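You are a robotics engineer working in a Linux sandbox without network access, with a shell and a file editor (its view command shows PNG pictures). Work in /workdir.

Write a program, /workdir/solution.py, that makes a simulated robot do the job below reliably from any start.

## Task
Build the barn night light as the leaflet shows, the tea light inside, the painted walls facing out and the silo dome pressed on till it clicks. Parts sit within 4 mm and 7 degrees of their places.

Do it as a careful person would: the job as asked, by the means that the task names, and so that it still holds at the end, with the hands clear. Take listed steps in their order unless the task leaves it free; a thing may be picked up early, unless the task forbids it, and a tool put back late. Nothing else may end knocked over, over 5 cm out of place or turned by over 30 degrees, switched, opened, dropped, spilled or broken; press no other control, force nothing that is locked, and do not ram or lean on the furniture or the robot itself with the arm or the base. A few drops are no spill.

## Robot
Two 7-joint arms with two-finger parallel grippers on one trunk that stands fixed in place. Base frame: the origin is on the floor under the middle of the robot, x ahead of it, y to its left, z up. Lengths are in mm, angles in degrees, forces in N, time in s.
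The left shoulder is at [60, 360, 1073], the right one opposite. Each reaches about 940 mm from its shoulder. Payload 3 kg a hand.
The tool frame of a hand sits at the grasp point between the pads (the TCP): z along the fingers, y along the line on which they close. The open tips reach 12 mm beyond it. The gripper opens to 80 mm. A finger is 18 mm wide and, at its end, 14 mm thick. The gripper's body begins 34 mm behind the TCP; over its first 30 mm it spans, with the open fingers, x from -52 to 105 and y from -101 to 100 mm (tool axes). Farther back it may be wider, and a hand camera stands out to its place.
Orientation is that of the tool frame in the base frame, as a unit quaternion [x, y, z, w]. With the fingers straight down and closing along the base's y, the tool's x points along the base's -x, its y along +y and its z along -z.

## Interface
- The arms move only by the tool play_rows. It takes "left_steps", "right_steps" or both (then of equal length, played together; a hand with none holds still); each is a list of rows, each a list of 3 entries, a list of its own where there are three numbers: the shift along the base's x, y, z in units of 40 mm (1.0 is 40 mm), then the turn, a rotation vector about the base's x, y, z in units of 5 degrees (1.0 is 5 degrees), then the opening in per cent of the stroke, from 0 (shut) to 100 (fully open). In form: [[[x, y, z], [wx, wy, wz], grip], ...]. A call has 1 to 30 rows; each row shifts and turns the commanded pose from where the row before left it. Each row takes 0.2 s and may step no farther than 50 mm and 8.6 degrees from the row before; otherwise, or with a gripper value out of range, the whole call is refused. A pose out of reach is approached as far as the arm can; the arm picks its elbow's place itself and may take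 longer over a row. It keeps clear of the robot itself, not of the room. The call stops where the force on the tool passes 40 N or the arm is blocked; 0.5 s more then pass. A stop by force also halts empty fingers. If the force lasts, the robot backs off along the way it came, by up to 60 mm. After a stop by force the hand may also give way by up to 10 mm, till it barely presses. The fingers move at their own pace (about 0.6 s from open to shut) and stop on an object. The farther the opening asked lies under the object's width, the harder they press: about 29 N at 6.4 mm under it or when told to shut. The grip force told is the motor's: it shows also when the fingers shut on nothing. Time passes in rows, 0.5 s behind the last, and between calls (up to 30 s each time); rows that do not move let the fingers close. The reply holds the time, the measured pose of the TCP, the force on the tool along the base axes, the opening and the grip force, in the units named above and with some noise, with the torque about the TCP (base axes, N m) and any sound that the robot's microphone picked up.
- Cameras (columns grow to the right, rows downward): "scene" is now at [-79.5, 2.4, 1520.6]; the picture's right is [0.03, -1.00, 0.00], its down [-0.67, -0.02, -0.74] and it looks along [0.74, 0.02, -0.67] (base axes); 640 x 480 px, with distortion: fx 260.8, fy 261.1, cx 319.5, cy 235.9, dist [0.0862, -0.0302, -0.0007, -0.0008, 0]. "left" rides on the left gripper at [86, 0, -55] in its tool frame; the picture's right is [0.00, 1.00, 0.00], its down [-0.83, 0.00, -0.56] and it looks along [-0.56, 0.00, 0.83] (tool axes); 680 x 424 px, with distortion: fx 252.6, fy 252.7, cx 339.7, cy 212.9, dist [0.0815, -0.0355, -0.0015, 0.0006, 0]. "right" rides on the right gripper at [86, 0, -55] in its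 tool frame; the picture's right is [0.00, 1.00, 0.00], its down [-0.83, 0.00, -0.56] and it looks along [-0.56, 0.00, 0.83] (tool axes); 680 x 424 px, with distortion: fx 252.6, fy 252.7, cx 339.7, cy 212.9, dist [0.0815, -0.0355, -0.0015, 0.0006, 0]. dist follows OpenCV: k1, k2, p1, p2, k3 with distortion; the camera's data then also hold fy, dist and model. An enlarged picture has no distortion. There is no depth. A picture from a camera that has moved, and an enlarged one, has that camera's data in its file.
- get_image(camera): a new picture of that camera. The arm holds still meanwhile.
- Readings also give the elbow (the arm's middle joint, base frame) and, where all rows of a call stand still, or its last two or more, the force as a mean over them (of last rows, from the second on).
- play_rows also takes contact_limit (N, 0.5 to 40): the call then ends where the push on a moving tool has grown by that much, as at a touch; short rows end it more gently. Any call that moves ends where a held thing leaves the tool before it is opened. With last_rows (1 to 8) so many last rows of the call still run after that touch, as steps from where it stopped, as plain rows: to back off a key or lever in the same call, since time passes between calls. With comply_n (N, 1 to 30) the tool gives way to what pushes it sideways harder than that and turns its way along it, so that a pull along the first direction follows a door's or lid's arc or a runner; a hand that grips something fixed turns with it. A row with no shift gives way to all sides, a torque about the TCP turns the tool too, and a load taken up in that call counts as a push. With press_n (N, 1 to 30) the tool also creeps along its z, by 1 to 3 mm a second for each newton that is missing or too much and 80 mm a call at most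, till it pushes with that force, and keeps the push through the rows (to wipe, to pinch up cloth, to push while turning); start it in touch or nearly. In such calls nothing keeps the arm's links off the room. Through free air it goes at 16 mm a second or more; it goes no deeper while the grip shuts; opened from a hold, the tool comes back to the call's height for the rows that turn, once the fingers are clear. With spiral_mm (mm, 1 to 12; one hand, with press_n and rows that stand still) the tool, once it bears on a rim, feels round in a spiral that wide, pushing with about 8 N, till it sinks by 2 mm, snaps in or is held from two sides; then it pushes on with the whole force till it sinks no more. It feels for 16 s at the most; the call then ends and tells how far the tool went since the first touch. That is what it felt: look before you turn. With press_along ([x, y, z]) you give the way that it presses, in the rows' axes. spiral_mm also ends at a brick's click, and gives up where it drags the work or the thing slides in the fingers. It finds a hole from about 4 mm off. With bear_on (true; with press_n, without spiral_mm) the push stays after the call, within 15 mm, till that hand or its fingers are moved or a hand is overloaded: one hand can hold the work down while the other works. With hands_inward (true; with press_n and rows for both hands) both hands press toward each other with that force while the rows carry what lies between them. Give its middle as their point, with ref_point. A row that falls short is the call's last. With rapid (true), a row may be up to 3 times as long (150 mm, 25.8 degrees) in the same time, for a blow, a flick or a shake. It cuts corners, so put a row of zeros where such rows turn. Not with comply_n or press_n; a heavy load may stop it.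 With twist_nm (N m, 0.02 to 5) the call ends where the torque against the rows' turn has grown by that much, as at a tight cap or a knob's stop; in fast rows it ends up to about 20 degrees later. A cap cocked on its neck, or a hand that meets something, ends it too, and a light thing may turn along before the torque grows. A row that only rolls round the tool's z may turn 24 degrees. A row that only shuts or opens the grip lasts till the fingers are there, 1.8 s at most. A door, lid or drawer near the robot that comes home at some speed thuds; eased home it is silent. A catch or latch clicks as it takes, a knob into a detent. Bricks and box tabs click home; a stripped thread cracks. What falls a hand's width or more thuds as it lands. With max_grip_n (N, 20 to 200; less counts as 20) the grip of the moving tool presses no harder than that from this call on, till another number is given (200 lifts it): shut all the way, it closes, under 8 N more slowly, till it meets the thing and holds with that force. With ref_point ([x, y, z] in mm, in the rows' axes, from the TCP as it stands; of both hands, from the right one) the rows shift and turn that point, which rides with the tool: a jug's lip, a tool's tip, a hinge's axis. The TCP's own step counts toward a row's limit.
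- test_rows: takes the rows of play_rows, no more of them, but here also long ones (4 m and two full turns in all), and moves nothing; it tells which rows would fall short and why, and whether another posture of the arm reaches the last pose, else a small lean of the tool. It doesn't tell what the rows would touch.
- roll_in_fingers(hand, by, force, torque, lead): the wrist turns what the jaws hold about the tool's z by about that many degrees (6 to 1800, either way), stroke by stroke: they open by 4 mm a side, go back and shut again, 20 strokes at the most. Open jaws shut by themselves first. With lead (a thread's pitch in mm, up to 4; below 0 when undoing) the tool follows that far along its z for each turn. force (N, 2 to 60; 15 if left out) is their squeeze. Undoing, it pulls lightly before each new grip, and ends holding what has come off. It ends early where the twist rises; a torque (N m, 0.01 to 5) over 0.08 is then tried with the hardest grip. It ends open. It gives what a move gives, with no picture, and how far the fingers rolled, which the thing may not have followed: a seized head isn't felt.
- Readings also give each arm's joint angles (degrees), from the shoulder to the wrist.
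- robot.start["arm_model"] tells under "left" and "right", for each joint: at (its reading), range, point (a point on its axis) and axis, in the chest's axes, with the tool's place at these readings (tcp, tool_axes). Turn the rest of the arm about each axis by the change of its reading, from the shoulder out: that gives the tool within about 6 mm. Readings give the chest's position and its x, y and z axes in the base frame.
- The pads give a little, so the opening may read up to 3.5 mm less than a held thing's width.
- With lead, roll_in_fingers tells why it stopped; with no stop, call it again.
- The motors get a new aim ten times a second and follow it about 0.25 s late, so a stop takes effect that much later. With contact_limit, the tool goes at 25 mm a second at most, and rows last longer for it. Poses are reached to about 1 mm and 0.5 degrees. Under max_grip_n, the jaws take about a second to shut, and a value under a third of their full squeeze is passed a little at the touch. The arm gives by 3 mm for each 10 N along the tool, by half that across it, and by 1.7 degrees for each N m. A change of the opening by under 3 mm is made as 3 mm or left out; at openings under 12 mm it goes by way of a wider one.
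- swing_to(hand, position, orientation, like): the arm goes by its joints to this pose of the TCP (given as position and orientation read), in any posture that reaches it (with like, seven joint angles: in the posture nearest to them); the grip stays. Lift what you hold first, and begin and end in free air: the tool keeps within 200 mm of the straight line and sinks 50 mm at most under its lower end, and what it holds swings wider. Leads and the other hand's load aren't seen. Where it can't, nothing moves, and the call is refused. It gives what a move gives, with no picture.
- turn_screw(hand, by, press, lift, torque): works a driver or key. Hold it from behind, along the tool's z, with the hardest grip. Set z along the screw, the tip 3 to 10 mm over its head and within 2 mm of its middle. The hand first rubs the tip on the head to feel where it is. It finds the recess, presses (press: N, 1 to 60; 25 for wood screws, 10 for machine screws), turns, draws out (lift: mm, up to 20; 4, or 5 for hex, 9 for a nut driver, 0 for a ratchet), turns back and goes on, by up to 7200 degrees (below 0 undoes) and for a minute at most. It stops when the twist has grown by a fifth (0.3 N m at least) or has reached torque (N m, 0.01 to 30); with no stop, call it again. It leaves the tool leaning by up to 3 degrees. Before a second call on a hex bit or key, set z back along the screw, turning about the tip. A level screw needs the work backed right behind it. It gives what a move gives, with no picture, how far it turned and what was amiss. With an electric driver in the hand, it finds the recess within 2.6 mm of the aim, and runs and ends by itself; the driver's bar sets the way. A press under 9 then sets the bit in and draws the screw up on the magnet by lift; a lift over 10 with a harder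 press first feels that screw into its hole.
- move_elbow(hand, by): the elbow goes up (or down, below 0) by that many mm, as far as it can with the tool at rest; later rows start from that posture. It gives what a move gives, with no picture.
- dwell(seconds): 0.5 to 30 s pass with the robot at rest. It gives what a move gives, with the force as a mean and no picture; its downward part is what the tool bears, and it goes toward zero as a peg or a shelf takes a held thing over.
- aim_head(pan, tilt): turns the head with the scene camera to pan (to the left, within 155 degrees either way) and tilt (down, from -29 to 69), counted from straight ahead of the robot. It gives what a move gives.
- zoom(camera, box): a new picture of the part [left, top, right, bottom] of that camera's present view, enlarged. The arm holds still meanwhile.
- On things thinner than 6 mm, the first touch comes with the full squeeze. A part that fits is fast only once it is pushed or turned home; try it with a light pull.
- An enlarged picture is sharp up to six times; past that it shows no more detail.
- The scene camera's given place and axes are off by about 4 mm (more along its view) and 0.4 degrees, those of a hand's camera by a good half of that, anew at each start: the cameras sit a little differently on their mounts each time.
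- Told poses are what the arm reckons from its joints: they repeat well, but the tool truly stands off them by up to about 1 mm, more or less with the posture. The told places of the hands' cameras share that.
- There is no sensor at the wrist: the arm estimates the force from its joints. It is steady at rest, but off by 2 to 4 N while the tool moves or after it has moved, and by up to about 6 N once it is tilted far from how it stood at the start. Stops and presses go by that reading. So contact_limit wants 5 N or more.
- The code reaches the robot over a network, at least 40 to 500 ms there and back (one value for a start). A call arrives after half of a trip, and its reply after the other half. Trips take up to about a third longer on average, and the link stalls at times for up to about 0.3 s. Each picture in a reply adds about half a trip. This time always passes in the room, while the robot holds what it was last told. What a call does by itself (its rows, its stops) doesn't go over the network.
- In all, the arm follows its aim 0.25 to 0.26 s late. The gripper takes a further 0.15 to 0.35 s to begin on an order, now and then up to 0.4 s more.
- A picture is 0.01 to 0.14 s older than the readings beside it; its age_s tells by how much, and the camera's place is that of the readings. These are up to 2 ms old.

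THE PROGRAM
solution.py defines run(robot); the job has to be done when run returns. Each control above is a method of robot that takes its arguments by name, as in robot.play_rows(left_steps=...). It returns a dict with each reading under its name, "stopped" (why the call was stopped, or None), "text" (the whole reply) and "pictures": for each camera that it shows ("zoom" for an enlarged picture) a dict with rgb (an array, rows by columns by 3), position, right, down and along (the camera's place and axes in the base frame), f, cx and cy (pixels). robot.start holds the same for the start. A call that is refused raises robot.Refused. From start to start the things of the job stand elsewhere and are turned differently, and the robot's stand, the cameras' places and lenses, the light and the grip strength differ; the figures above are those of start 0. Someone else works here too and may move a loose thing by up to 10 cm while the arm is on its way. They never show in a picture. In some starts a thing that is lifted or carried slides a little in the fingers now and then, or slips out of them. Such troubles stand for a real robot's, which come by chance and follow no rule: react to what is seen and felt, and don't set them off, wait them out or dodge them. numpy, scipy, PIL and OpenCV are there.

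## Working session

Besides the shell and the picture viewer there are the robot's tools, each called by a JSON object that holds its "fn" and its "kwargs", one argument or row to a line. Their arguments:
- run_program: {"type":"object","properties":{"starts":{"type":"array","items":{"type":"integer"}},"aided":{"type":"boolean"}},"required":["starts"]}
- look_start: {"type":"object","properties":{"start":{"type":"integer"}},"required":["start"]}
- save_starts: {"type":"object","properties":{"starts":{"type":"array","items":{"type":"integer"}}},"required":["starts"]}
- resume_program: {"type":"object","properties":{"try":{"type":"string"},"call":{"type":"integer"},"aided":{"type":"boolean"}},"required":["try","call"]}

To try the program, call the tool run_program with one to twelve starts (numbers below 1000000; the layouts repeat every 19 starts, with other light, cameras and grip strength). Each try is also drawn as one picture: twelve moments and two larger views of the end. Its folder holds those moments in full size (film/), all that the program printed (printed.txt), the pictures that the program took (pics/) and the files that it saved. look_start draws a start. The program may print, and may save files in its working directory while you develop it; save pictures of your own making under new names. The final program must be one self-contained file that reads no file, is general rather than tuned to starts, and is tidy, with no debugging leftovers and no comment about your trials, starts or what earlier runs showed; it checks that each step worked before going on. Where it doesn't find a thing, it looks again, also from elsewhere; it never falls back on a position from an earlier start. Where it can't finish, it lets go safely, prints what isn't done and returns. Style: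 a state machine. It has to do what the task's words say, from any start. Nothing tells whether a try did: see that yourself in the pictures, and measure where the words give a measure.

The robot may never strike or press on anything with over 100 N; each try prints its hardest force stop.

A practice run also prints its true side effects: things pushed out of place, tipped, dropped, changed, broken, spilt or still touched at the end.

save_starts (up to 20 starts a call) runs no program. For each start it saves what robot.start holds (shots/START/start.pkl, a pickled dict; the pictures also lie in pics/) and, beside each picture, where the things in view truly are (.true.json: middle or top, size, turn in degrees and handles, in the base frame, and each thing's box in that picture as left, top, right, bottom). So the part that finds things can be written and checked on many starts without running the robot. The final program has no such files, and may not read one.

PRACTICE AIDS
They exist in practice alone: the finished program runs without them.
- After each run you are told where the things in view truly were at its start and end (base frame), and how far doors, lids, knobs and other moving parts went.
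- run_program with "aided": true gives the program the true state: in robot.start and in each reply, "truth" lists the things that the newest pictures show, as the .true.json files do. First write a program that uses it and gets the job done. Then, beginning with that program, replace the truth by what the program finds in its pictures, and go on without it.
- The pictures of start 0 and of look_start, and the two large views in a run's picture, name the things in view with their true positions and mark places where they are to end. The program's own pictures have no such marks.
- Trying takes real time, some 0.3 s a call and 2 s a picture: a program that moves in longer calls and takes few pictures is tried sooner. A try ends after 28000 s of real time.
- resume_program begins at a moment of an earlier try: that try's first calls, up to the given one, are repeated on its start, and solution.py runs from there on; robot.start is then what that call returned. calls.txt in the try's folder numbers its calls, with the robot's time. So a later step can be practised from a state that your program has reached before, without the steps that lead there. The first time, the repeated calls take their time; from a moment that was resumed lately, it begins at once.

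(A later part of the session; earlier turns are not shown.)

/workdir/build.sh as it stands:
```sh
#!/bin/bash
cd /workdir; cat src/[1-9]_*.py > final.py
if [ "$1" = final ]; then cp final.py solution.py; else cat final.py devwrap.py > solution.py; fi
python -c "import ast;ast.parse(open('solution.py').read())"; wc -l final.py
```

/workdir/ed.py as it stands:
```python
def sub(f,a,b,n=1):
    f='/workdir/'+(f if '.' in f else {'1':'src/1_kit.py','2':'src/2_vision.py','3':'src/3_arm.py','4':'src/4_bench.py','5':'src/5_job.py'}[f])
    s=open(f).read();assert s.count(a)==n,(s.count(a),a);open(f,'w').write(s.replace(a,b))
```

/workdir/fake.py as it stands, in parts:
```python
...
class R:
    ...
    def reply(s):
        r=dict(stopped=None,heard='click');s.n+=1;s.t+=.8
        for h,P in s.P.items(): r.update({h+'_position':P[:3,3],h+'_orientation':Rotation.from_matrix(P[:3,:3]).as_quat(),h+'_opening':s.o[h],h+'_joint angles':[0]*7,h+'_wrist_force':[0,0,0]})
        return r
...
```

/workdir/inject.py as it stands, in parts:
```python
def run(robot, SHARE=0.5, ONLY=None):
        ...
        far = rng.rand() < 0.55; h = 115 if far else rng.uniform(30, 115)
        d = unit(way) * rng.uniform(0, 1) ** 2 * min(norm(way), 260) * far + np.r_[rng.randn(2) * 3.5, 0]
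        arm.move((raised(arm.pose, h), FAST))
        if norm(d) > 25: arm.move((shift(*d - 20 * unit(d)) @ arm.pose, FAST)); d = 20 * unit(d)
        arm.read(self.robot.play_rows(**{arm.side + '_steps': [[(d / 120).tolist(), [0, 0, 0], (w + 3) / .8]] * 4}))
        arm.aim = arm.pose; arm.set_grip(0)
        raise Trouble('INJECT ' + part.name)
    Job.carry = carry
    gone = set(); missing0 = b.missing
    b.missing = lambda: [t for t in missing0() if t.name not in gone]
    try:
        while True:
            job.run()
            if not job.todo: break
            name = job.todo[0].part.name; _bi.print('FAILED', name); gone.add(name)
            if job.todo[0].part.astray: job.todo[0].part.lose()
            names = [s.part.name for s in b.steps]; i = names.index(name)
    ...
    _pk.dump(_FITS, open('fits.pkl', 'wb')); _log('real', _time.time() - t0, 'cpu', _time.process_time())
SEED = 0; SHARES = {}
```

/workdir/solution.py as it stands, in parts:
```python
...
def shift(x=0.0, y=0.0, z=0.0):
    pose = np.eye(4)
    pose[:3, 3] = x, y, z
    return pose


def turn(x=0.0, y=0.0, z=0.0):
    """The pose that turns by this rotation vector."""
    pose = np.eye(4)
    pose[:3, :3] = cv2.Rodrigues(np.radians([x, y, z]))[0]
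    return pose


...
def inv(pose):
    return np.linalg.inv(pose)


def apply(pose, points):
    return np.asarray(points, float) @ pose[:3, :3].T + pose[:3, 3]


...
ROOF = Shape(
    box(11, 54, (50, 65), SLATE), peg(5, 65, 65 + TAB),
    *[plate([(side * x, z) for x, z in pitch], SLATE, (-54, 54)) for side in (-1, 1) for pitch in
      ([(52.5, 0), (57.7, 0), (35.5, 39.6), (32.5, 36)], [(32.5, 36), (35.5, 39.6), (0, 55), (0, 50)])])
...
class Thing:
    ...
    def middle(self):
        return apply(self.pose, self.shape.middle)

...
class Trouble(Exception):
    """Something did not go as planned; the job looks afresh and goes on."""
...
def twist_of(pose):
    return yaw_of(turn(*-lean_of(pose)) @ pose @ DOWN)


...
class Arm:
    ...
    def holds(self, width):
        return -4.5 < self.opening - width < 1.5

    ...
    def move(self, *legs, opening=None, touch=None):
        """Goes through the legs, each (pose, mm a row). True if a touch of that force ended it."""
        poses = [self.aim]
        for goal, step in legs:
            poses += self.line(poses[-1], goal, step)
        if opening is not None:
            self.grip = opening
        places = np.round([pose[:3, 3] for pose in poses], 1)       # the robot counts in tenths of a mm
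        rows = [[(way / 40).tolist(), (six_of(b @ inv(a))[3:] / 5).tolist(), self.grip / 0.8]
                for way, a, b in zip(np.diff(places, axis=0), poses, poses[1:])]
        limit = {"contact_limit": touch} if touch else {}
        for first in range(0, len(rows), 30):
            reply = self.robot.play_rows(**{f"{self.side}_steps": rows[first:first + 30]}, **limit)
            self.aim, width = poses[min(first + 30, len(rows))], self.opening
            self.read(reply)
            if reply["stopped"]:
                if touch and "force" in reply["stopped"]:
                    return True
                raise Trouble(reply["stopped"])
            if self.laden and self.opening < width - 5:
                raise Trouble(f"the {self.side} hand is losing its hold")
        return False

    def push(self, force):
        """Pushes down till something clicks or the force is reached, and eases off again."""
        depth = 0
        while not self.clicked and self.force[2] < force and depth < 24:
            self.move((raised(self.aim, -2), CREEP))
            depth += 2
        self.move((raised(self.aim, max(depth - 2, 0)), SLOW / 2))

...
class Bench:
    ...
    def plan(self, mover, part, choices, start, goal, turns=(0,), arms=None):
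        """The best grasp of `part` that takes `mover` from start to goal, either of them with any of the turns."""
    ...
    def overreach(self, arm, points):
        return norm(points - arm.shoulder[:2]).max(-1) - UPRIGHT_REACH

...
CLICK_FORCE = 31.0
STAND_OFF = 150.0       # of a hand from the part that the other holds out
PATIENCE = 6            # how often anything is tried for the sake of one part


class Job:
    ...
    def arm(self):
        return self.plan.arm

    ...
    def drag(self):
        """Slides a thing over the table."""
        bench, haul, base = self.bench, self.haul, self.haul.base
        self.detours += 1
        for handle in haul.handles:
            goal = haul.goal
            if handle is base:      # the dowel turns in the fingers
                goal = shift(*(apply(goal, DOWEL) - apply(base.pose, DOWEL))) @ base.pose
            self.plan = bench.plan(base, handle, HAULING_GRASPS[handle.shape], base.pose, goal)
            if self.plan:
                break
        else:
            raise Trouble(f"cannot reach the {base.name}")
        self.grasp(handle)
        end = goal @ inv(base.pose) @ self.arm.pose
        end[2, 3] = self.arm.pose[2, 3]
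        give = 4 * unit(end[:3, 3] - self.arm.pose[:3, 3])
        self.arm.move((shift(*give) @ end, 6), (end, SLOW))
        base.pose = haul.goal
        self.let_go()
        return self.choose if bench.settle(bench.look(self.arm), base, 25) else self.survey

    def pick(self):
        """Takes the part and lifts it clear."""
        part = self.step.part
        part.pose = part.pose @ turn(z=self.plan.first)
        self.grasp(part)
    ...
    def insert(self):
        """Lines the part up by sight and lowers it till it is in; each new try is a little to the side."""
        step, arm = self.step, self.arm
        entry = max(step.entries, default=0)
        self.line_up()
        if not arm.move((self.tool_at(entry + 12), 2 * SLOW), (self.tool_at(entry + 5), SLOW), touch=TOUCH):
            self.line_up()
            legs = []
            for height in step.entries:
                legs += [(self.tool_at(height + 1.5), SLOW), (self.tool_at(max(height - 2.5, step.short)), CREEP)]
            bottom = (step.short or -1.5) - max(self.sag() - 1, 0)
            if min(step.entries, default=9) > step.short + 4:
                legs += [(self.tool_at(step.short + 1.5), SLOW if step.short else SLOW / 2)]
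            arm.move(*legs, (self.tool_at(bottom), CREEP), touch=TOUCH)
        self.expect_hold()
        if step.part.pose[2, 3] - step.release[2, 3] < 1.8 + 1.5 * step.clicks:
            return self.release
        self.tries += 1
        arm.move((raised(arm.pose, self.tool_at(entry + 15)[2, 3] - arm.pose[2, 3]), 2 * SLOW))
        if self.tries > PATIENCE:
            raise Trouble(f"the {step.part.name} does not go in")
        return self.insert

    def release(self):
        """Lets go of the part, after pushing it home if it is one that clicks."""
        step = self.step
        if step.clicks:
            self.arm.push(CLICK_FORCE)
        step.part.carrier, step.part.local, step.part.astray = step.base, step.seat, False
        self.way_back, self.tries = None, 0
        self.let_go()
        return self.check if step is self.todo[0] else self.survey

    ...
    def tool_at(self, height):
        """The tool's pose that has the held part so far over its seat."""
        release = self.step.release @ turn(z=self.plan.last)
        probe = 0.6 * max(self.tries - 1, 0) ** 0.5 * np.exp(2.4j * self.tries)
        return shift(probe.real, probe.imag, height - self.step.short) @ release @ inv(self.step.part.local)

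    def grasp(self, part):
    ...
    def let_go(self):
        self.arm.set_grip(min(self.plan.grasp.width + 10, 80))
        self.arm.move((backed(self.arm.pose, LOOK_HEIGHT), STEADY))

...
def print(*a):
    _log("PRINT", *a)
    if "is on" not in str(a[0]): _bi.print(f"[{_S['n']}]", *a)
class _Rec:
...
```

View /workdir/m.png

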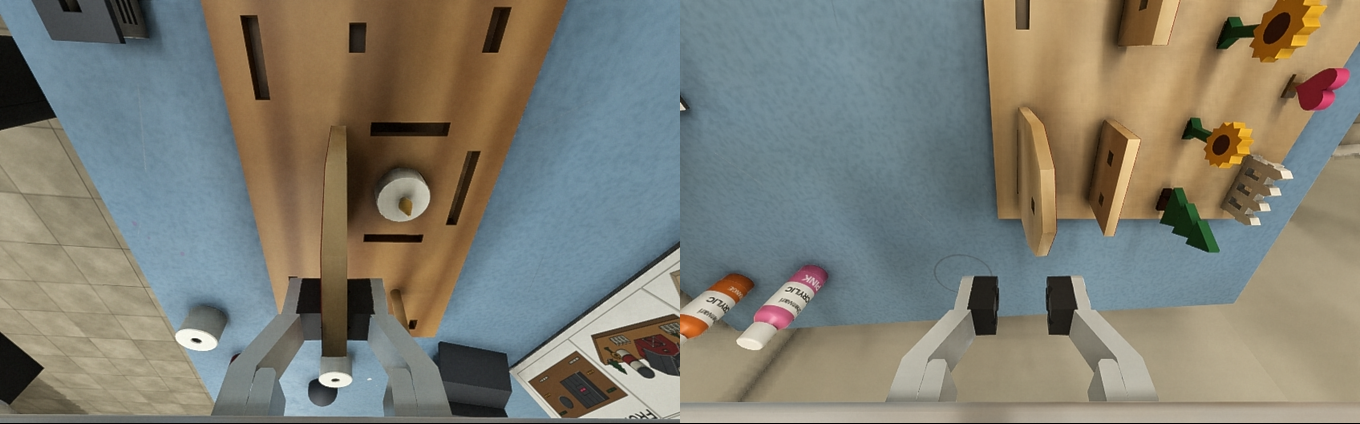

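```bash
cd /workdir; export OMP_NUM_THREADS=1; cat > /tmp/e.py <<'E'
from ed import sub
sub('5','''PATIENCE = 6            # how often anything is tried for the sake of one part
''','''PATIENCE = 6            # how many troubles in a row are borne
PROBES = [(0, 0), (0, 0), (1.2, 0), (-1.2, 0), (0, 1), (0, -1), (2.6, 0), (-2.6, 0)]    # for a slot, in tool axes
''')
sub('5','''        if self.tries > PATIENCE:
            raise Trouble(f"the {step.part.name} does not go in")''','''        if self.tries >= len(PROBES):
            raise Trouble(f"the {step.part.name} does not go in")''')
sub('5','''        release = self.step.release @ turn(z=self.plan.last)
        probe = 0.6 * max(self.tries - 1, 0) ** 0.5 * np.exp(2.4j * self.tries)
        return shift(probe.real, probe.imag, height - self.step.short) @ release @ inv(self.step.part.local)
''','''        tool = self.step.release @ turn(z=self.plan.last) @ inv(self.step.part.local)
        probe = apply(turn(z=twist_of(tool)), (*PROBES[self.tries % len(PROBES)], height - self.step.short))
        return shift(*probe) @ tool
''')
sub('5','''        self.let_go()
        return self.check if step is self.todo[0] else self.survey
''','''        self.let_go()
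        if step is self.todo[0]:
            return self.check
        if step is not way_back:
            self.troubles = 0
        return self.survey
''')
sub('5','''        step = self.step
        if step.clicks:
            self.arm.push(CLICK_FORCE)''','''        step, way_back = self.step, self.way_back
        if step.clicks:
            self.arm.push(CLICK_FORCE)''')
sub('3','''                raise Trouble(reply["stopped"])
''','''                self.laden &= "left the tool" not in reply["stopped"]
                raise Trouble(reply["stopped"])
''')
sub('3','''        return -4.5 < self.opening - width < 1.5''','''        return self.laden and -4.5 < self.opening - width < 1.5''')
sub('inject.py',"SEED = 0; SHARES = {}","SEED = 1; SHARES = dict(light=.3, gable=.45, wall=.5, roof=.4, ring=.25, dome=.3)")
E
PYTHONPATH=/workdir python /tmp/e.py; ./build.sh; python fake.py 7 | cut -c1-400; cat inject.py >> solution.py; rm -rf src_v5; cp -r src src_v5
```

```text
1988 final.py
7 HAUL rack [736. 287. -99.]>[728. 311. -99.]; aside cupola r [ 556. -204.]; HAUL board [813. -54. -99.]>[ 767.  -15. -112.]; aside cupola r [ 556. -456.]; HAUL board [ 767.  -15. -112.]>[ 628.   20. -100.]; All parts are on. {} sim 986s calls 380 cpu 11
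```

```bash
cd /workdir; cat > /tmp/e.py <<'E'
from ed import sub
sub('inject.py',"    gone = set(); missing0","""    route0 = b.route; b.route = lambda s: None if s.part.shape is ROOF and b.overreach(b.right, s.part.middle()[None, :2]) > 60 else route0(s)
    gone = set(); missing0""")
E
PYTHONPATH=/workdir python /tmp/e.py; ./build.sh; cat inject.py >> solution.py; sed -i 's/if "is on" not in str(a\[0\]): _bi.print/if not any(w in str(a[0]) for w in ("is on", "INJECT", "Not done")): _bi.print/' solution.py
```

```text
1988 final.py
```

{"fn": "run_program", "kwargs": {
  "starts": [54,55,56,57,58,59,60,61,62,63,64,65],
  "aided": true
}}

```text
start 54: the program ran to its end; ended at 3780 s after 1194 calls; force stops 0; side effects: none; picture: runs/028_start54/film.png
truly, at the start (base frame, mm): barn base board middle [823.0, 11.0, 801.0], turned -92.0 degrees; barn gable middle [827.0, 443.0, 802.0], turned -77.0 degrees; barn gable middle [855.0, 318.0, 802.0], turned -77.0 degrees; barn side wall middle [759.0, 428.0, 780.0], turned -77.0 degrees; barn side wall middle [787.0, 303.0, 780.0], turned -77.0 degrees; plywood pine middle [683.0, 448.0, 791.0], turned -77.0 degrees; plywood pine middle [727.0, 253.0, 791.0], turned -77.0 degrees; plywood sunflower middle [698.0, 381.0, 782.0], turned -77.0 degrees; plywood sunflower middle [712.0, 319.0, 782.0], turned -77.0 degrees; picket fence middle [623.0, 416.0, 772.0], turned -77.0 degrees; picket fence middle [659.0, 256.0, 772.0], turned -77.0 degrees; battery tea light middle [674.0, -5.0, 757.0], turned -96.0 degrees; barn roof middle [868.0, -262.0, 777.0], turned -70.0 degrees; cupola middle [609.0, 70.0, 754.0], turned -93.0 degrees; heart finial middle [641.0, 336.0, 768.0], turned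 -77.0 degrees; silo ring middle [631.0, -78.0, 755.0], turned -69.0 degrees
truly, at the end (base frame, mm): barn base board middle [644.0, 50.0, 801.0], turned -93.0 degrees; barn gable middle [712.0, 82.0, 806.0], turned 88.0 degrees; barn gable middle [624.0, 87.0, 806.0], turned -93.0 degrees; barn side wall middle [658.0, 291.0, 784.0], turned -170.0 degrees; barn side wall middle [666.0, 40.0, 784.0], turned -3.0 degrees; plywood pine middle [708.0, 175.0, 795.0], turned -93.0 degrees; plywood pine middle [696.0, -87.0, 795.0], turned -93.0 degrees; plywood sunflower middle [638.0, 176.0, 786.0], turned -92.0 degrees; plywood sunflower middle [624.0, -77.0, 786.0], turned -93.0 degrees; picket fence middle [575.0, -21.0, 776.0], turned -93.0 degrees; picket fence middle [634.0, 280.0, 774.0], turned -80.0 degrees; battery tea light middle [668.0, 85.0, 775.0], turned -145.0 degrees; barn roof middle [668.0, 84.0, 848.0], turned -93.0 degrees; cupola middle [668.0, 85.0, 890.0], turned -92.0 degrees; heart finial middle [668.0, 85.0, 914.0], turned -92.0 degrees; silo ring middle [672.0, -29.0, 837.0], turned -57.0 degrees
[106] Trouble: the cupola is not where it was
[379] Trouble: cannot find the left wall
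[497] Trouble: cannot find the left wall
FAILED left wall
[652] Trouble: stopped in row 7 (right hand): the held thing left the tool; the commanded pose is now the measured one
[916] Trouble: the fingers met something at the left fence
[1018] Trouble: cannot find the left fence
[1118] Trouble: cannot find the left fence
FAILED left fence
[1194] All parts are on.

start 55: the program ran to its end; ended at 1940 s after 838 calls; force stops 0; side effects: none; picture: runs/028_start55/film.png
truly, at the start (base frame, mm): barn base board middle [811.0, 93.0, 801.0], turned -98.0 degrees; barn gable middle [822.0, 546.0, 802.0], turned -74.0 degrees; barn gable middle [857.0, 423.0, 802.0], turned -74.0 degrees; barn side wall middle [754.0, 527.0, 780.0], turned -74.0 degrees; barn side wall middle [790.0, 404.0, 780.0], turned -74.0 degrees; plywood pine middle [677.0, 542.0, 791.0], turned -74.0 degrees; plywood pine middle [733.0, 350.0, 791.0], turned -74.0 degrees; plywood sunflower middle [696.0, 477.0, 782.0], turned -74.0 degrees; plywood sunflower middle [714.0, 415.0, 782.0], turned -74.0 degrees; picket fence middle [620.0, 507.0, 772.0], turned -74.0 degrees; picket fence middle [665.0, 349.0, 772.0], turned -74.0 degrees; battery tea light middle [628.0, 50.0, 757.0], turned -64.0 degrees; barn roof middle [914.0, -172.0, 777.0], turned -109.0 degrees; cupola middle [645.0, 114.0, 754.0], turned -75.0 degrees; heart finial middle [643.0, 428.0, 768.0], turned -74.0 degrees; silo ring middle [603.0, -62.0, 755.0], turned -88.0 degrees
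truly, at the end (base frame, mm): barn base board middle [722.0, 117.0, 801.0], turned -106.0 degrees; barn gable middle [795.0, 133.0, 806.0], turned 74.0 degrees; barn gable middle [711.0, 157.0, 806.0], turned -106.0 degrees; barn side wall middle [765.0, 187.0, 784.0], turned 164.0 degrees; barn side wall middle [741.0, 102.0, 784.0], turned -16.0 degrees; plywood pine middle [813.0, 225.0, 795.0], turned -106.0 degrees; plywood pine middle [742.0, -28.0, 795.0], turned -106.0 degrees; plywood sunflower middle [745.0, 241.0, 786.0], turned -106.0 degrees; plywood sunflower middle [674.0, -3.0, 786.0], turned -106.0 degrees; picket fence middle [638.0, 63.0, 776.0], turned -106.0 degrees; picket fence middle [690.0, 246.0, 776.0], turned 74.0 degrees; battery tea light middle [753.0, 144.0, 775.0], turned 25.0 degrees; barn roof middle [754.0, 145.0, 848.0], turned -106.0 degrees; cupola middle [754.0, 145.0, 890.0], turned -106.0 degrees; heart finial middle [754.0, 145.0, 914.0], turned 74.0 degrees; silo ring middle [732.0, 33.0, 837.0], turned -89.0 degrees
[838] All parts are on.

start 56: the program ran to its end; ended at 3369 s after 1058 calls; force stops 0; side effects: barn fence on the floor; barn heart on the floor; picture: runs/028_start56/film.png
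truly, at the start (base frame, mm): barn base board middle [819.0, 17.0, 801.0], turned -94.0 degrees; barn gable middle [839.0, 437.0, 802.0], turned -90.0 degrees; barn gable middle [838.0, 309.0, 802.0], turned -90.0 degrees; barn side wall middle [769.0, 437.0, 780.0], turned -90.0 degrees; barn side wall middle [768.0, 309.0, 780.0], turned -90.0 degrees; plywood pine middle [699.0, 474.0, 791.0], turned -90.0 degrees; plywood pine middle [698.0, 274.0, 791.0], turned -90.0 degrees; plywood sunflower middle [698.0, 406.0, 782.0], turned -90.0 degrees; plywood sunflower middle [698.0, 342.0, 782.0], turned -90.0 degrees; picket fence middle [634.0, 456.0, 772.0], turned -90.0 degrees; picket fence middle [633.0, 292.0, 772.0], turned -90.0 degrees; battery tea light middle [620.0, 33.0, 757.0], turned -99.0 degrees; barn roof middle [862.0, -254.0, 777.0], turned -82.0 degrees; cupola middle [671.0, 117.0, 754.0], turned -114.0 degrees; heart finial middle [633.0, 374.0, 768.0], turned -90.0 degrees; silo ring middle [635.0, -194.0, 755.0], turned -88.0 degrees
truly, at the end (base frame, mm): barn base board middle [663.0, 89.0, 801.0], turned -90.0 degrees; barn gable middle [729.0, 124.0, 806.0], turned 90.0 degrees; barn gable middle [641.0, 124.0, 806.0], turned -90.0 degrees; barn side wall middle [684.0, 168.0, 784.0], turned -180.0 degrees; barn side wall middle [685.0, 80.0, 784.0], turned 0.0 degrees; plywood pine middle [721.0, 217.0, 795.0], turned -90.0 degrees; plywood pine middle [721.0, -45.0, 795.0], turned -90.0 degrees; plywood sunflower middle [650.0, 214.0, 786.0], turned -90.0 degrees; plywood sunflower middle [649.0, -39.0, 786.0], turned -90.0 degrees; picket fence middle [-730.0, 737.0, 4.0], turned -36.0 degrees; picket fence middle [597.0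, 204.0, 776.0], turned -90.0 degrees; battery tea light middle [684.0, 124.0, 775.0], turned -9.0 degrees; barn roof middle [685.0, 124.0, 848.0], turned -90.0 degrees; cupola middle [685.0, 124.0, 890.0], turned -90.0 degrees; heart finial middle [867.0, 600.0, 10.0], turned -159.0 degrees; silo ring middle [695.0, 10.0, 777.0], turned -57.0 degrees
[29] Trouble: the tea light is not where it was
[474] Trouble: cannot find the heart
[572] Trouble: cannot find the heart
FAILED heart
[957] Trouble: cannot find the right fence
[1056] Trouble: cannot find the right fence
FAILED right fence

start 57: the program ran to its end; ended at 2818 s after 940 calls; force stops 0; side effects: barn fence on the floor; picture: runs/028_start57/film.png
truly, at the start (base frame, mm): barn base board middle [803.0, 5.0, 801.0], turned -101.0 degrees; barn gable middle [842.0, 392.0, 802.0], turned -98.0 degrees; barn gable middle [824.0, 265.0, 802.0], turned -98.0 degrees; barn side wall middle [772.0, 401.0, 780.0], turned -98.0 degrees; barn side wall middle [755.0, 275.0, 780.0], turned -98.0 degrees; plywood pine middle [708.0, 447.0, 791.0], turned -98.0 degrees; plywood pine middle [681.0, 248.0, 791.0], turned -98.0 degrees; plywood sunflower middle [699.0, 379.0, 782.0], turned -98.0 degrees; plywood sunflower middle [690.0, 316.0, 782.0], turned -98.0 degrees; picket fence middle [641.0, 437.0, 772.0], turned -98.0 degrees; picket fence middle [619.0, 275.0, 772.0], turned -98.0 degrees; battery tea light middle [650.0, 13.0, 757.0], turned -92.0 degrees; barn roof middle [928.0, -264.0, 777.0], turned -87.0 degrees; cupola middle [629.0, 112.0, 754.0], turned -85.0 degrees; heart finial middle [630.0, 356.0, 768.0], turned -98.0 degrees; silo ring middle [646.0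, -196.0, 755.0], turned -85.0 degrees
truly, at the end (base frame, mm): barn base board middle [663.0, 64.0, 801.0], turned -98.0 degrees; barn gable middle [733.0, 90.0, 806.0], turned 83.0 degrees; barn gable middle [646.0, 102.0, 806.0], turned -98.0 degrees; barn side wall middle [695.0, 139.0, 784.0], turned 172.0 degrees; barn side wall middle [684.0, 52.0, 784.0], turned -8.0 degrees; plywood pine middle [738.0, 183.0, 795.0], turned -98.0 degrees; plywood pine middle [703.0, -77.0, 795.0], turned -98.0 degrees; plywood sunflower middle [668.0, 190.0, 786.0], turned -98.0 degrees; plywood sunflower middle [632.0, -61.0, 786.0], turned -98.0 degrees; picket fence middle [436.0, 459.0, 4.0], turned -165.0 degrees; picket fence middle [613.0, 187.0, 776.0], turned -98.0 degrees; battery tea light middle [690.0, 96.0, 775.0], turned -10.0 degrees; barn roof middle [690.0, 96.0, 848.0], turned -98.0 degrees; cupola middle [689.0, 96.0, 890.0], turned -98.0 degrees; heart finial middle [689.0, 97.0, 914.0], turned -98.0 degrees; silo ring middle [684.0, -17.0, 837.0], turned -63.0 degrees
[839] Trouble: cannot find the right fence
[938] Trouble: cannot find the right fence
FAILED right fence

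start 58: the program ran to its end; ended at 3930 s after 1366 calls; force stops 0; side effects: none; picture: runs/028_start58/film.png
truly, at the start (base frame, mm): barn base board middle [776.0, -32.0, 801.0], turned -104.0 degrees; barn gable middle [838.0, 434.0, 802.0], turned -72.0 degrees; barn gable middle [879.0, 312.0, 802.0], turned -72.0 degrees; barn side wall middle [772.0, 412.0, 780.0], turned -72.0 degrees; barn side wall middle [812.0, 290.0, 780.0], turned -72.0 degrees; plywood pine middle [694.0, 424.0, 791.0], turned -72.0 degrees; plywood pine middle [757.0, 234.0, 791.0], turned -72.0 degrees; plywood sunflower middle [715.0, 359.0, 782.0], turned -72.0 degrees; plywood sunflower middle [736.0, 298.0, 782.0], turned -72.0 degrees; picket fence middle [638.0, 386.0, 772.0], turned -72.0 degrees; picket fence middle [690.0, 230.0, 772.0], turned -72.0 degrees; battery tea light middle [592.0, -27.0, 757.0], turned -120.0 degrees; barn roof middle [863.0, -307.0, 777.0], turned -82.0 degrees; cupola middle [620.0, 73.0, 754.0], turned -114.0 degrees; heart finial middle [664.0, 308.0, 768.0], turned -72.0 degrees; silo ring middle [617.0, -265.0, 755.0], turned -97.0 degrees
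truly, at the end (base frame, mm): barn base board middle [632.0, 28.0, 801.0], turned -96.0 degrees; barn gable middle [701.0, 56.0, 806.0], turned 84.0 degrees; barn gable middle [613.0, 65.0, 806.0], turned -96.0 degrees; barn side wall middle [758.0, 340.0, 762.0], turned -74.0 degrees; barn side wall middle [779.0, 5.0, 744.0], turned 111.0 degrees; plywood pine middle [702.0, 149.0, 795.0], turned -96.0 degrees; plywood pine middle [675.0, -111.0, 795.0], turned -96.0 degrees; plywood sunflower middle [633.0, 154.0, 786.0], turned -96.0 degrees; plywood sunflower middle [604.0, -98.0, 786.0], turned -96.0 degrees; picket fence middle [558.0, -40.0, 776.0], turned -96.0 degrees; picket fence middle [578.0, 149.0, 776.0], turned -96.0 degrees; battery tea light middle [658.0, 59.0, 775.0], turned 159.0 degrees; barn roof middle [658.0, 60.0, 848.0], turned -96.0 degrees; cupola middle [658.0, 61.0, 890.0], turned -96.0 degrees; heart finial middle [658.0, 61.0, 914.0], turned -96.0 degrees; silo ring middle [655.0, -53.0, 837.0], turned -100.0 degrees
[273] Trouble: cannot find the left wall
[290] Trouble: the fingers met something at the left wall
[308] Trouble: the fingers met something at the left wall
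FAILED left wall
[345] Trouble: there is no way to move the right wall
[356] Trouble: there is no way to move the right wall
[368] Trouble: there is no way to move the right wall
[380] Trouble: there is no way to move the right wall
[392] Trouble: there is no way to move the right wall
FAILED right wall
[425] Trouble: the cupola has moved
[634] Trouble: stopped in row 7 (right hand): the held thing left the tool; the commanded pose is now the measured one
[769] Trouble: the fingers met something at the left sunflower
[787] Trouble: the fingers met something at the left sunflower
[805] Trouble: the fingers met something at the left sunflower
[823] Trouble: the fingers met something at the left sunflower
[903] Trouble: the fingers met something at the left sunflower
[921] Trouble: the fingers met something at the left sunflower
[939] Trouble: the fingers met something at the left sunflower
[957] Trouble: the fingers met something at the left sunflower
[1057] Trouble: the fingers missed the right pine
[1366] All parts are on.

start 59: the program ran to its end; ended at 1724 s after 733 calls; force stops 0; side effects: none; picture: runs/028_start59/film.png
truly, at the start (base frame, mm): barn base board middle [764.0, -34.0, 801.0], turned -89.0 degrees; barn gable middle [816.0, 376.0, 802.0], turned -96.0 degrees; barn gable middle [803.0, 248.0, 802.0], turned -96.0 degrees; barn side wall middle [746.0, 382.0, 780.0], turned -96.0 degrees; barn side wall middle [734.0, 255.0, 780.0], turned -96.0 degrees; plywood pine middle [680.0, 425.0, 791.0], turned -96.0 degrees; plywood pine middle [661.0, 226.0, 791.0], turned -96.0 degrees; plywood sunflower middle [673.0, 357.0, 782.0], turned -96.0 degrees; plywood sunflower middle [667.0, 294.0, 782.0], turned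 -96.0 degrees; picket fence middle [614.0, 413.0, 772.0], turned -96.0 degrees; picket fence middle [598.0, 250.0, 772.0], turned -96.0 degrees; battery tea light middle [607.0, -44.0, 757.0], turned -66.0 degrees; barn roof middle [891.0, -310.0, 777.0], turned -77.0 degrees; cupola middle [632.0, 152.0, 754.0], turned -120.0 degrees; heart finial middle [606.0, 332.0, 768.0], turned -96.0 degrees; silo ring middle [603.0, -171.0, 755.0], turned -66.0 degrees
truly, at the end (base frame, mm): barn base board middle [634.0, 36.0, 801.0], turned -92.0 degrees; barn gable middle [700.0, 69.0, 806.0], turned 89.0 degrees; barn gable middle [613.0, 72.0, 806.0], turned -92.0 degrees; barn side wall middle [658.0, 114.0, 784.0], turned 178.0 degrees; barn side wall middle [655.0, 27.0, 784.0], turned -2.0 degrees; plywood pine middle [695.0, 163.0, 795.0], turned -92.0 degrees; plywood pine middle [688.0, -99.0, 795.0], turned 88.0 degrees; plywood sunflower middle [625.0, 161.0, 786.0], turned -91.0 degrees; plywood sunflower middle [616.0, -92.0, 786.0], turned -92.0 degrees; picket fence middle [566.0, -37.0, 776.0], turned -92.0 degrees; picket fence middle [570.0, 152.0, 776.0], turned -91.0 degrees; battery tea light middle [657.0, 71.0, 775.0], turned -56.0 degrees; barn roof middle [657.0, 70.0, 848.0], turned -91.0 degrees; cupola middle [657.0, 71.0, 890.0], turned -92.0 degrees; heart finial middle [658.0, 71.0, 914.0], turned -92.0 degrees; silo ring middle [664.0, -42.0, 777.0], turned -23.0 degrees
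[29] Trouble: the tea light is not where it was
[733] All parts are on.

start 60: the program ran to its end; ended at 2073 s after 872 calls; force stops 0; side effects: none; picture: runs/028_start60/film.png
truly, at the start (base frame, mm): barn base board middle [775.0, 23.0, 801.0], turned -97.0 degrees; barn gable middle [859.0, 478.0, 802.0], turned -66.0 degrees; barn gable middle [911.0, 361.0, 802.0], turned -66.0 degrees; barn side wall middle [795.0, 450.0, 780.0], turned -66.0 degrees; barn side wall middle [847.0, 333.0, 780.0], turned -66.0 degrees; plywood pine middle [717.0, 455.0, 791.0], turned -66.0 degrees; plywood pine middle [798.0, 272.0, 791.0], turned -66.0 degrees; plywood sunflower middle [744.0, 392.0, 782.0], turned -66.0 degrees; plywood sunflower middle [770.0, 334.0, 782.0], turned -66.0 degrees; picket fence middle [665.0, 412.0, 772.0], turned -66.0 degrees; picket fence middle [731.0, 262.0, 772.0], turned -66.0 degrees; battery tea light middle [624.0, -102.0, 757.0], turned -78.0 degrees; barn roof middle [845.0, -256.0, 777.0], turned -64.0 degrees; cupola middle [629.0, 34.0, 754.0], turned -81.0 degrees; heart finial middle [698.0, 337.0, 768.0], turned -66.0 degrees; silo ring middle [605.0, -207.0, 755.0], turned -53.0 degrees
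truly, at the end (base frame, mm): barn base board middle [691.0, 44.0, 801.0], turned -114.0 degrees; barn gable middle [766.0, 48.0, 806.0], turned 65.0 degrees; barn gable middle [686.0, 85.0, 806.0], turned -114.0 degrees; barn side wall middle [744.0, 107.0, 784.0], turned 156.0 degrees; barn side wall middle [841.0, 180.0, 755.0], turned -23.0 degrees; plywood pine middle [797.0, 136.0, 795.0], turned -114.0 degrees; plywood pine middle [689.0, -102.0, 795.0], turned -115.0 degrees; plywood sunflower middle [732.0, 163.0, 786.0], turned -114.0 degrees; plywood sunflower middle [625.0, -67.0, 786.0], turned -114.0 degrees; picket fence middle [600.0, 3.0, 776.0], turned -115.0 degrees; picket fence middle [679.0, 176.0, 776.0], turned -115.0 degrees; battery tea light middle [725.0, 67.0, 775.0], turned -73.0 degrees; barn roof middle [726.0, 66.0, 848.0], turned -114.0 degrees; cupola middle [726.0, 65.0, 890.0], turned -114.0 degrees; heart finial middle [726.0, 65.0, 914.0], turned -114.0 degrees; silo ring middle [688.0, -41.0, 777.0], turned -32.0 degrees
[258] Trouble: there is no way to move the right wall
[269] Trouble: there is no way to move the right wall
[280] Trouble: there is no way to move the right wall
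[291] Trouble: there is no way to move the right wall
[302] Trouble: there is no way to move the right wall
FAILED right wall
[473] Trouble: the red ring has moved
[872] All parts are on.

start 61: the program ran to its end; ended at 1891 s after 800 calls; force stops 0; side effects: none; picture: runs/028_start61/film.png
truly, at the start (base frame, mm): barn base board middle [823.0, 68.0, 801.0], turned -66.0 degrees; barn gable middle [908.0, 464.0, 802.0], turned -94.0 degrees; barn gable middle [899.0, 337.0, 802.0], turned -94.0 degrees; barn side wall middle [838.0, 469.0, 780.0], turned -94.0 degrees; barn side wall middle [830.0, 341.0, 780.0], turned -94.0 degrees; plywood pine middle [770.0, 509.0, 791.0], turned -94.0 degrees; plywood pine middle [757.0, 310.0, 791.0], turned -94.0 degrees; plywood sunflower middle [766.0, 442.0, 782.0], turned -94.0 degrees; plywood sunflower middle [762.0, 378.0, 782.0], turned -94.0 degrees; picket fence middle [704.0, 496.0, 772.0], turned -94.0 degrees; picket fence middle [694.0, 332.0, 772.0], turned -94.0 degrees; battery tea light middle [585.0, 25.0, 757.0], turned -89.0 degrees; barn roof middle [846.0, -227.0, 777.0], turned -82.0 degrees; cupola middle [610.0, 215.0, 754.0], turned -95.0 degrees; heart finial middle [699.0, 414.0, 768.0], turned -94.0 degrees; silo ring middle [630.0, -194.0, 755.0], turned -80.0 degrees
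truly, at the end (base frame, mm): barn base board middle [673.0, 115.0, 801.0], turned -85.0 degrees; barn gable middle [736.0, 155.0, 806.0], turned 95.0 degrees; barn gable middle [648.0, 148.0, 806.0], turned -85.0 degrees; barn side wall middle [688.0, 195.0, 784.0], turned -175.0 degrees; barn side wall middle [695.0, 108.0, 784.0], turned 5.0 degrees; plywood pine middle [720.0, 247.0, 795.0], turned -85.0 degrees; plywood pine middle [742.0, -14.0, 795.0], turned -85.0 degrees; plywood sunflower middle [650.0, 239.0, 786.0], turned -85.0 degrees; plywood sunflower middle [670.0, -14.0, 786.0], turned -85.0 degrees; picket fence middle [613.0, 34.0, 776.0], turned -85.0 degrees; picket fence middle [598.0, 224.0, 776.0], turned -85.0 degrees; battery tea light middle [693.0, 151.0, 775.0], turned -100.0 degrees; barn roof middle [692.0, 152.0, 848.0], turned -85.0 degrees; cupola middle [692.0, 152.0, 890.0], turned -85.0 degrees; heart finial middle [692.0, 152.0, 914.0], turned -85.0 degrees; silo ring middle [711.0, 39.0, 777.0], turned -30.0 degrees
[800] All parts are on.

start 62: the program ran to its end; ended at 2831 s after 1038 calls; force stops 0; side effects: none; picture: runs/028_start62/film.png
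truly, at the start (base frame, mm): barn base board middle [844.0, 82.0, 801.0], turned -106.0 degrees; barn gable middle [809.0, 471.0, 802.0], turned -88.0 degrees; barn gable middle [813.0, 343.0, 802.0], turned -88.0 degrees; barn side wall middle [739.0, 469.0, 780.0], turned -88.0 degrees; barn side wall middle [743.0, 341.0, 780.0], turned -88.0 degrees; plywood pine middle [668.0, 503.0, 791.0], turned -88.0 degrees; plywood pine middle [674.0, 303.0, 791.0], turned -88.0 degrees; plywood sunflower middle [670.0, 435.0, 782.0], turned -88.0 degrees; plywood sunflower middle [672.0, 371.0, 782.0], turned -88.0 degrees; picket fence middle [603.0, 483.0, 772.0], turned -88.0 degrees; picket fence middle [609.0, 319.0, 772.0], turned -88.0 degrees; battery tea light middle [621.0, -29.0, 757.0], turned -118.0 degrees; barn roof middle [896.0, -212.0, 777.0], turned -95.0 degrees; cupola middle [634.0, 151.0, 754.0], turned -102.0 degrees; heart finial middle [606.0, 401.0, 768.0], turned -88.0 degrees; silo ring middle [624.0, -146.0, 755.0], turned -108.0 degrees
truly, at the end (base frame, mm): barn base board middle [718.0, 102.0, 801.0], turned -111.0 degrees; barn gable middle [792.0, 110.0, 806.0], turned 69.0 degrees; barn gable middle [710.0, 142.0, 806.0], turned -112.0 degrees; barn side wall middle [767.0, 167.0, 784.0], turned 158.0 degrees; barn side wall middle [735.0, 85.0, 784.0], turned -22.0 degrees; plywood pine middle [819.0, 200.0, 795.0], turned -111.0 degrees; plywood pine middle [687.0, 40.0, 766.0], turned 140.0 degrees; plywood sunflower middle [752.0, 223.0, 786.0], turned -111.0 degrees; plywood sunflower middle [658.0, -12.0, 786.0], turned -111.0 degrees; picket fence middle [629.0, 56.0, 776.0], turned -111.0 degrees; picket fence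 middle [698.0, 233.0, 776.0], turned -112.0 degrees; battery tea light middle [751.0, 125.0, 775.0], turned -34.0 degrees; barn roof middle [751.0, 126.0, 848.0], turned -111.0 degrees; cupola middle [751.0, 126.0, 890.0], turned -111.0 degrees; heart finial middle [751.0, 125.0, 914.0], turned -111.0 degrees; silo ring middle [719.0, 17.0, 837.0], turned -121.0 degrees
[278] Trouble: stopped in row 4 (left hand): the held thing left the tool; the commanded pose is now the measured one
[600] Trouble: stopped in row 6 (left hand): the held thing left the tool; the commanded pose is now the measured one
[738] Trouble: stopped in row 7 (right hand): the held thing left the tool; the commanded pose is now the measured one
[818] Trouble: stopped in row 6 (right hand): the held thing left the tool; the commanded pose is now the measured one
[899] Trouble: there is no way to move the right pine
[911] Trouble: there is no way to move the right pine
[923] Trouble: there is no way to move the right pine
[935] Trouble: there is no way to move the right pine
[947] Trouble: there is no way to move the right pine
FAILED right pine
[1038] All parts are on.

start 63: the program ran to its end; ended at 2863 s after 956 calls; force stops 0; side effects: barn fence on the floor; picture: runs/028_start63/film.png
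truly, at the start (base frame, mm): barn base board middle [809.0, 30.0, 801.0], turned -82.0 degrees; barn gable middle [835.0, 426.0, 802.0], turned -89.0 degrees; barn gable middle [837.0, 298.0, 802.0], turned -89.0 degrees; barn side wall middle [765.0, 424.0, 780.0], turned -89.0 degrees; barn side wall middle [767.0, 296.0, 780.0], turned -89.0 degrees; plywood pine middle [694.0, 459.0, 791.0], turned -89.0 degrees; plywood pine middle [698.0, 259.0, 791.0], turned -89.0 degrees; plywood sunflower middle [695.0, 391.0, 782.0], turned -89.0 degrees; plywood sunflower middle [697.0, 327.0, 782.0], turned -89.0 degrees; picket fence middle [629.0, 439.0, 772.0], turned -89.0 degrees; picket fence middle [633.0, 275.0, 772.0], turned -89.0 degrees; battery tea light middle [645.0, -112.0, 757.0], turned -95.0 degrees; barn roof middle [865.0, -289.0, 777.0], turned -94.0 degrees; cupola middle [650.0, 107.0, 754.0], turned -69.0 degrees; heart finial middle [631.0, 357.0, 768.0], turned -89.0 degrees; silo ring middle [602.0, -189.0, 755.0], turned -123.0 degrees
truly, at the end (base frame, mm): barn base board middle [653.0, 74.0, 801.0], turned -89.0 degrees; barn gable middle [718.0, 110.0, 806.0], turned 91.0 degrees; barn gable middle [630.0, 108.0, 806.0], turned -89.0 degrees; barn side wall middle [673.0, 153.0, 784.0], turned -179.0 degrees; barn side wall middle [675.0, 65.0, 784.0], turned 1.0 degrees; plywood pine middle [708.0, 203.0, 795.0], turned 91.0 degrees; plywood pine middle [714.0, -59.0, 795.0], turned -89.0 degrees; plywood sunflower middle [638.0, 198.0, 786.0], turned -89.0 degrees; plywood sunflower middle [641.0, -55.0, 786.0], turned -89.0 degrees; picket fence middle [589.0, -3.0, 776.0], turned -89.0 degrees; picket fence middle [591.0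, 323.0, 4.0], turned 176.0 degrees; battery tea light middle [675.0, 108.0, 775.0], turned -124.0 degrees; barn roof middle [675.0, 109.0, 848.0], turned -89.0 degrees; cupola middle [675.0, 109.0, 890.0], turned -89.0 degrees; heart finial middle [675.0, 108.0, 914.0], turned -89.0 degrees; silo ring middle [686.0, -4.0, 837.0], turned -104.0 degrees
[90] Trouble: the cupola faces another way
[535] Trouble: stopped in row 10 (left hand): the held thing left the tool; the commanded pose is now the measured one
[785] Trouble: cannot find the left fence
[885] Trouble: cannot find the left fence
FAILED left fence
[956] All parts are on.

start 64: the program ran to its end; ended at 2404 s after 1009 calls; force stops 0; side effects: none; picture: runs/028_start64/film.png
truly, at the start (base frame, mm): barn base board middle [811.0, -53.0, 801.0], turned -99.0 degrees; barn gable middle [848.0, 334.0, 802.0], turned -99.0 degrees; barn gable middle [828.0, 208.0, 802.0], turned -99.0 degrees; barn side wall middle [779.0, 345.0, 780.0], turned -99.0 degrees; barn side wall middle [758.0, 219.0, 780.0], turned -99.0 degrees; plywood pine middle [716.0, 392.0, 791.0], turned -99.0 degrees; plywood pine middle [684.0, 195.0, 791.0], turned -99.0 degrees; plywood sunflower middle [705.0, 325.0, 782.0], turned -99.0 degrees; plywood sunflower middle [694.0, 262.0, 782.0], turned -99.0 degrees; picket fence middle [649.0, 385.0, 772.0], turned -99.0 degrees; picket fence middle [622.0, 223.0, 772.0], turned -99.0 degrees; battery tea light middle [655.0, -92.0, 757.0], turned -64.0 degrees; barn roof middle [822.0, -310.0, 777.0], turned -101.0 degrees; cupola middle [687.0, 123.0, 754.0], turned -95.0 degrees; heart finial middle [635.0, 304.0, 768.0], turned -99.0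 degrees; silo ring middle [627.0, -263.0, 755.0], turned -111.0 degrees
truly, at the end (base frame, mm): barn base board middle [637.0, 18.0, 801.0], turned -99.0 degrees; barn gable middle [712.0, 41.0, 807.0], turned 81.0 degrees; barn gable middle [620.0, 56.0, 806.0], turned -99.0 degrees; barn side wall middle [671.0, 92.0, 784.0], turned 170.0 degrees; barn side wall middle [657.0, 5.0, 784.0], turned -9.0 degrees; plywood pine middle [714.0, 135.0, 795.0], turned -99.0 degrees; plywood pine middle [672.0, -123.0, 795.0], turned -100.0 degrees; plywood sunflower middle [645.0, 143.0, 786.0], turned -99.0 degrees; plywood sunflower middle [602.0, -106.0, 786.0], turned 81.0 degrees; picket fence middle [559.0, -45.0, 776.0], turned -99.0 degrees; picket fence middle [590.0, 142.0, 776.0], turned -100.0 degrees; battery tea light middle [665.0, 48.0, 775.0], turned -104.0 degrees; barn roof middle [673.0, 48.0, 848.0], turned -99.0 degrees; cupola middle [673.0, 48.0, 890.0], turned -99.0 degrees; heart finial middle [673.0, 48.0, 914.0], turned -99.0 degrees; silo ring middle [656.0, -65.0, 837.0], turned -90.0 degrees
[191] Trouble: stopped in row 6 (left hand): the held thing left the tool; the commanded pose is now the measured one
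[312] Trouble: stopped in row 6 (left hand): the held thing left the tool; the commanded pose is now the measured one
[889] Trouble: stopped in row 8 (left hand): the held thing left the tool; the commanded pose is now the measured one
[975] Trouble: stopped in row 10 (left hand): the held thing left the tool; the commanded pose is now the measured one
[1009] All parts are on.

start 65: the program ran to its end; ended at 2904 s after 999 calls; force stops 0; side effects: none; picture: runs/028_start65/film.png
truly, at the start (base frame, mm): barn base board middle [775.0, 13.0, 801.0], turned -90.0 degrees; barn gable middle [904.0, 429.0, 802.0], turned -98.0 degrees; barn gable middle [887.0, 302.0, 802.0], turned -98.0 degrees; barn side wall middle [835.0, 438.0, 780.0], turned -98.0 degrees; barn side wall middle [818.0, 311.0, 780.0], turned -98.0 degrees; plywood pine middle [770.0, 483.0, 791.0], turned -98.0 degrees; plywood pine middle [744.0, 285.0, 791.0], turned -98.0 degrees; plywood sunflower middle [761.0, 415.0, 782.0], turned -98.0 degrees; plywood sunflower middle [753.0, 352.0, 782.0], turned -98.0 degrees; picket fence middle [703.0, 473.0, 772.0], turned -98.0 degrees; picket fence middle [682.0, 311.0, 772.0], turned -98.0 degrees; battery tea light middle [597.0, 17.0, 757.0], turned -110.0 degrees; barn roof middle [894.0, -254.0, 777.0], turned -65.0 degrees; cupola middle [641.0, 139.0, 754.0], turned -100.0 degrees; heart finial middle [693.0, 392.0, 768.0], turned -98.0 degrees; silo ring middle [615.0, -130.0, 755.0], turned -79.0 degrees
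truly, at the end (base frame, mm): barn base board middle [687.0, 85.0, 801.0], turned -103.0 degrees; barn gable middle [759.0, 104.0, 806.0], turned 77.0 degrees; barn gable middle [673.0, 124.0, 806.0], turned -103.0 degrees; barn side wall middle [751.0, 117.0, 793.0], turned 80.0 degrees; barn side wall middle [707.0, 71.0, 784.0], turned -13.0 degrees; plywood pine middle [772.0, 197.0, 795.0], turned -103.0 degrees; plywood pine middle [714.0, -59.0, 795.0], turned 77.0 degrees; plywood sunflower middle [703.0, 210.0, 786.0], turned 77.0 degrees; plywood sunflower middle [645.0, -37.0, 786.0], turned -103.0 degrees; picket fence middle [606.0, 26.0, 776.0], turned -103.0 degrees; picket fence middle [648.0, 212.0, 776.0], turned -103.0 degrees; battery tea light middle [716.0, 114.0, 775.0], turned -33.0 degrees; barn roof middle [710.0, 86.0, 843.0], turned -103.0 degrees; cupola middle [705.0, 62.0, 876.0], turned -103.0 degrees; heart finial middle [718.0, 264.0, 744.0], turned -69.0 degrees; silo ring middle [701.0, 1.0, 777.0], turned -46.0 degrees
[213] Trouble: there is no way to move the left wall
[224] Trouble: there is no way to move the left wall
[236] Trouble: there is no way to move the left wall
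[248] Trouble: there is no way to move the left wall
[260] Trouble: there is no way to move the left wall
FAILED left wall
[462] Trouble: there is no way to move the heart
[474] Trouble: there is no way to move the heart
[486] Trouble: there is no way to move the heart
[498] Trouble: there is no way to move the heart
[510] Trouble: there is no way to move the heart
FAILED heart
[999] All parts are on.
```

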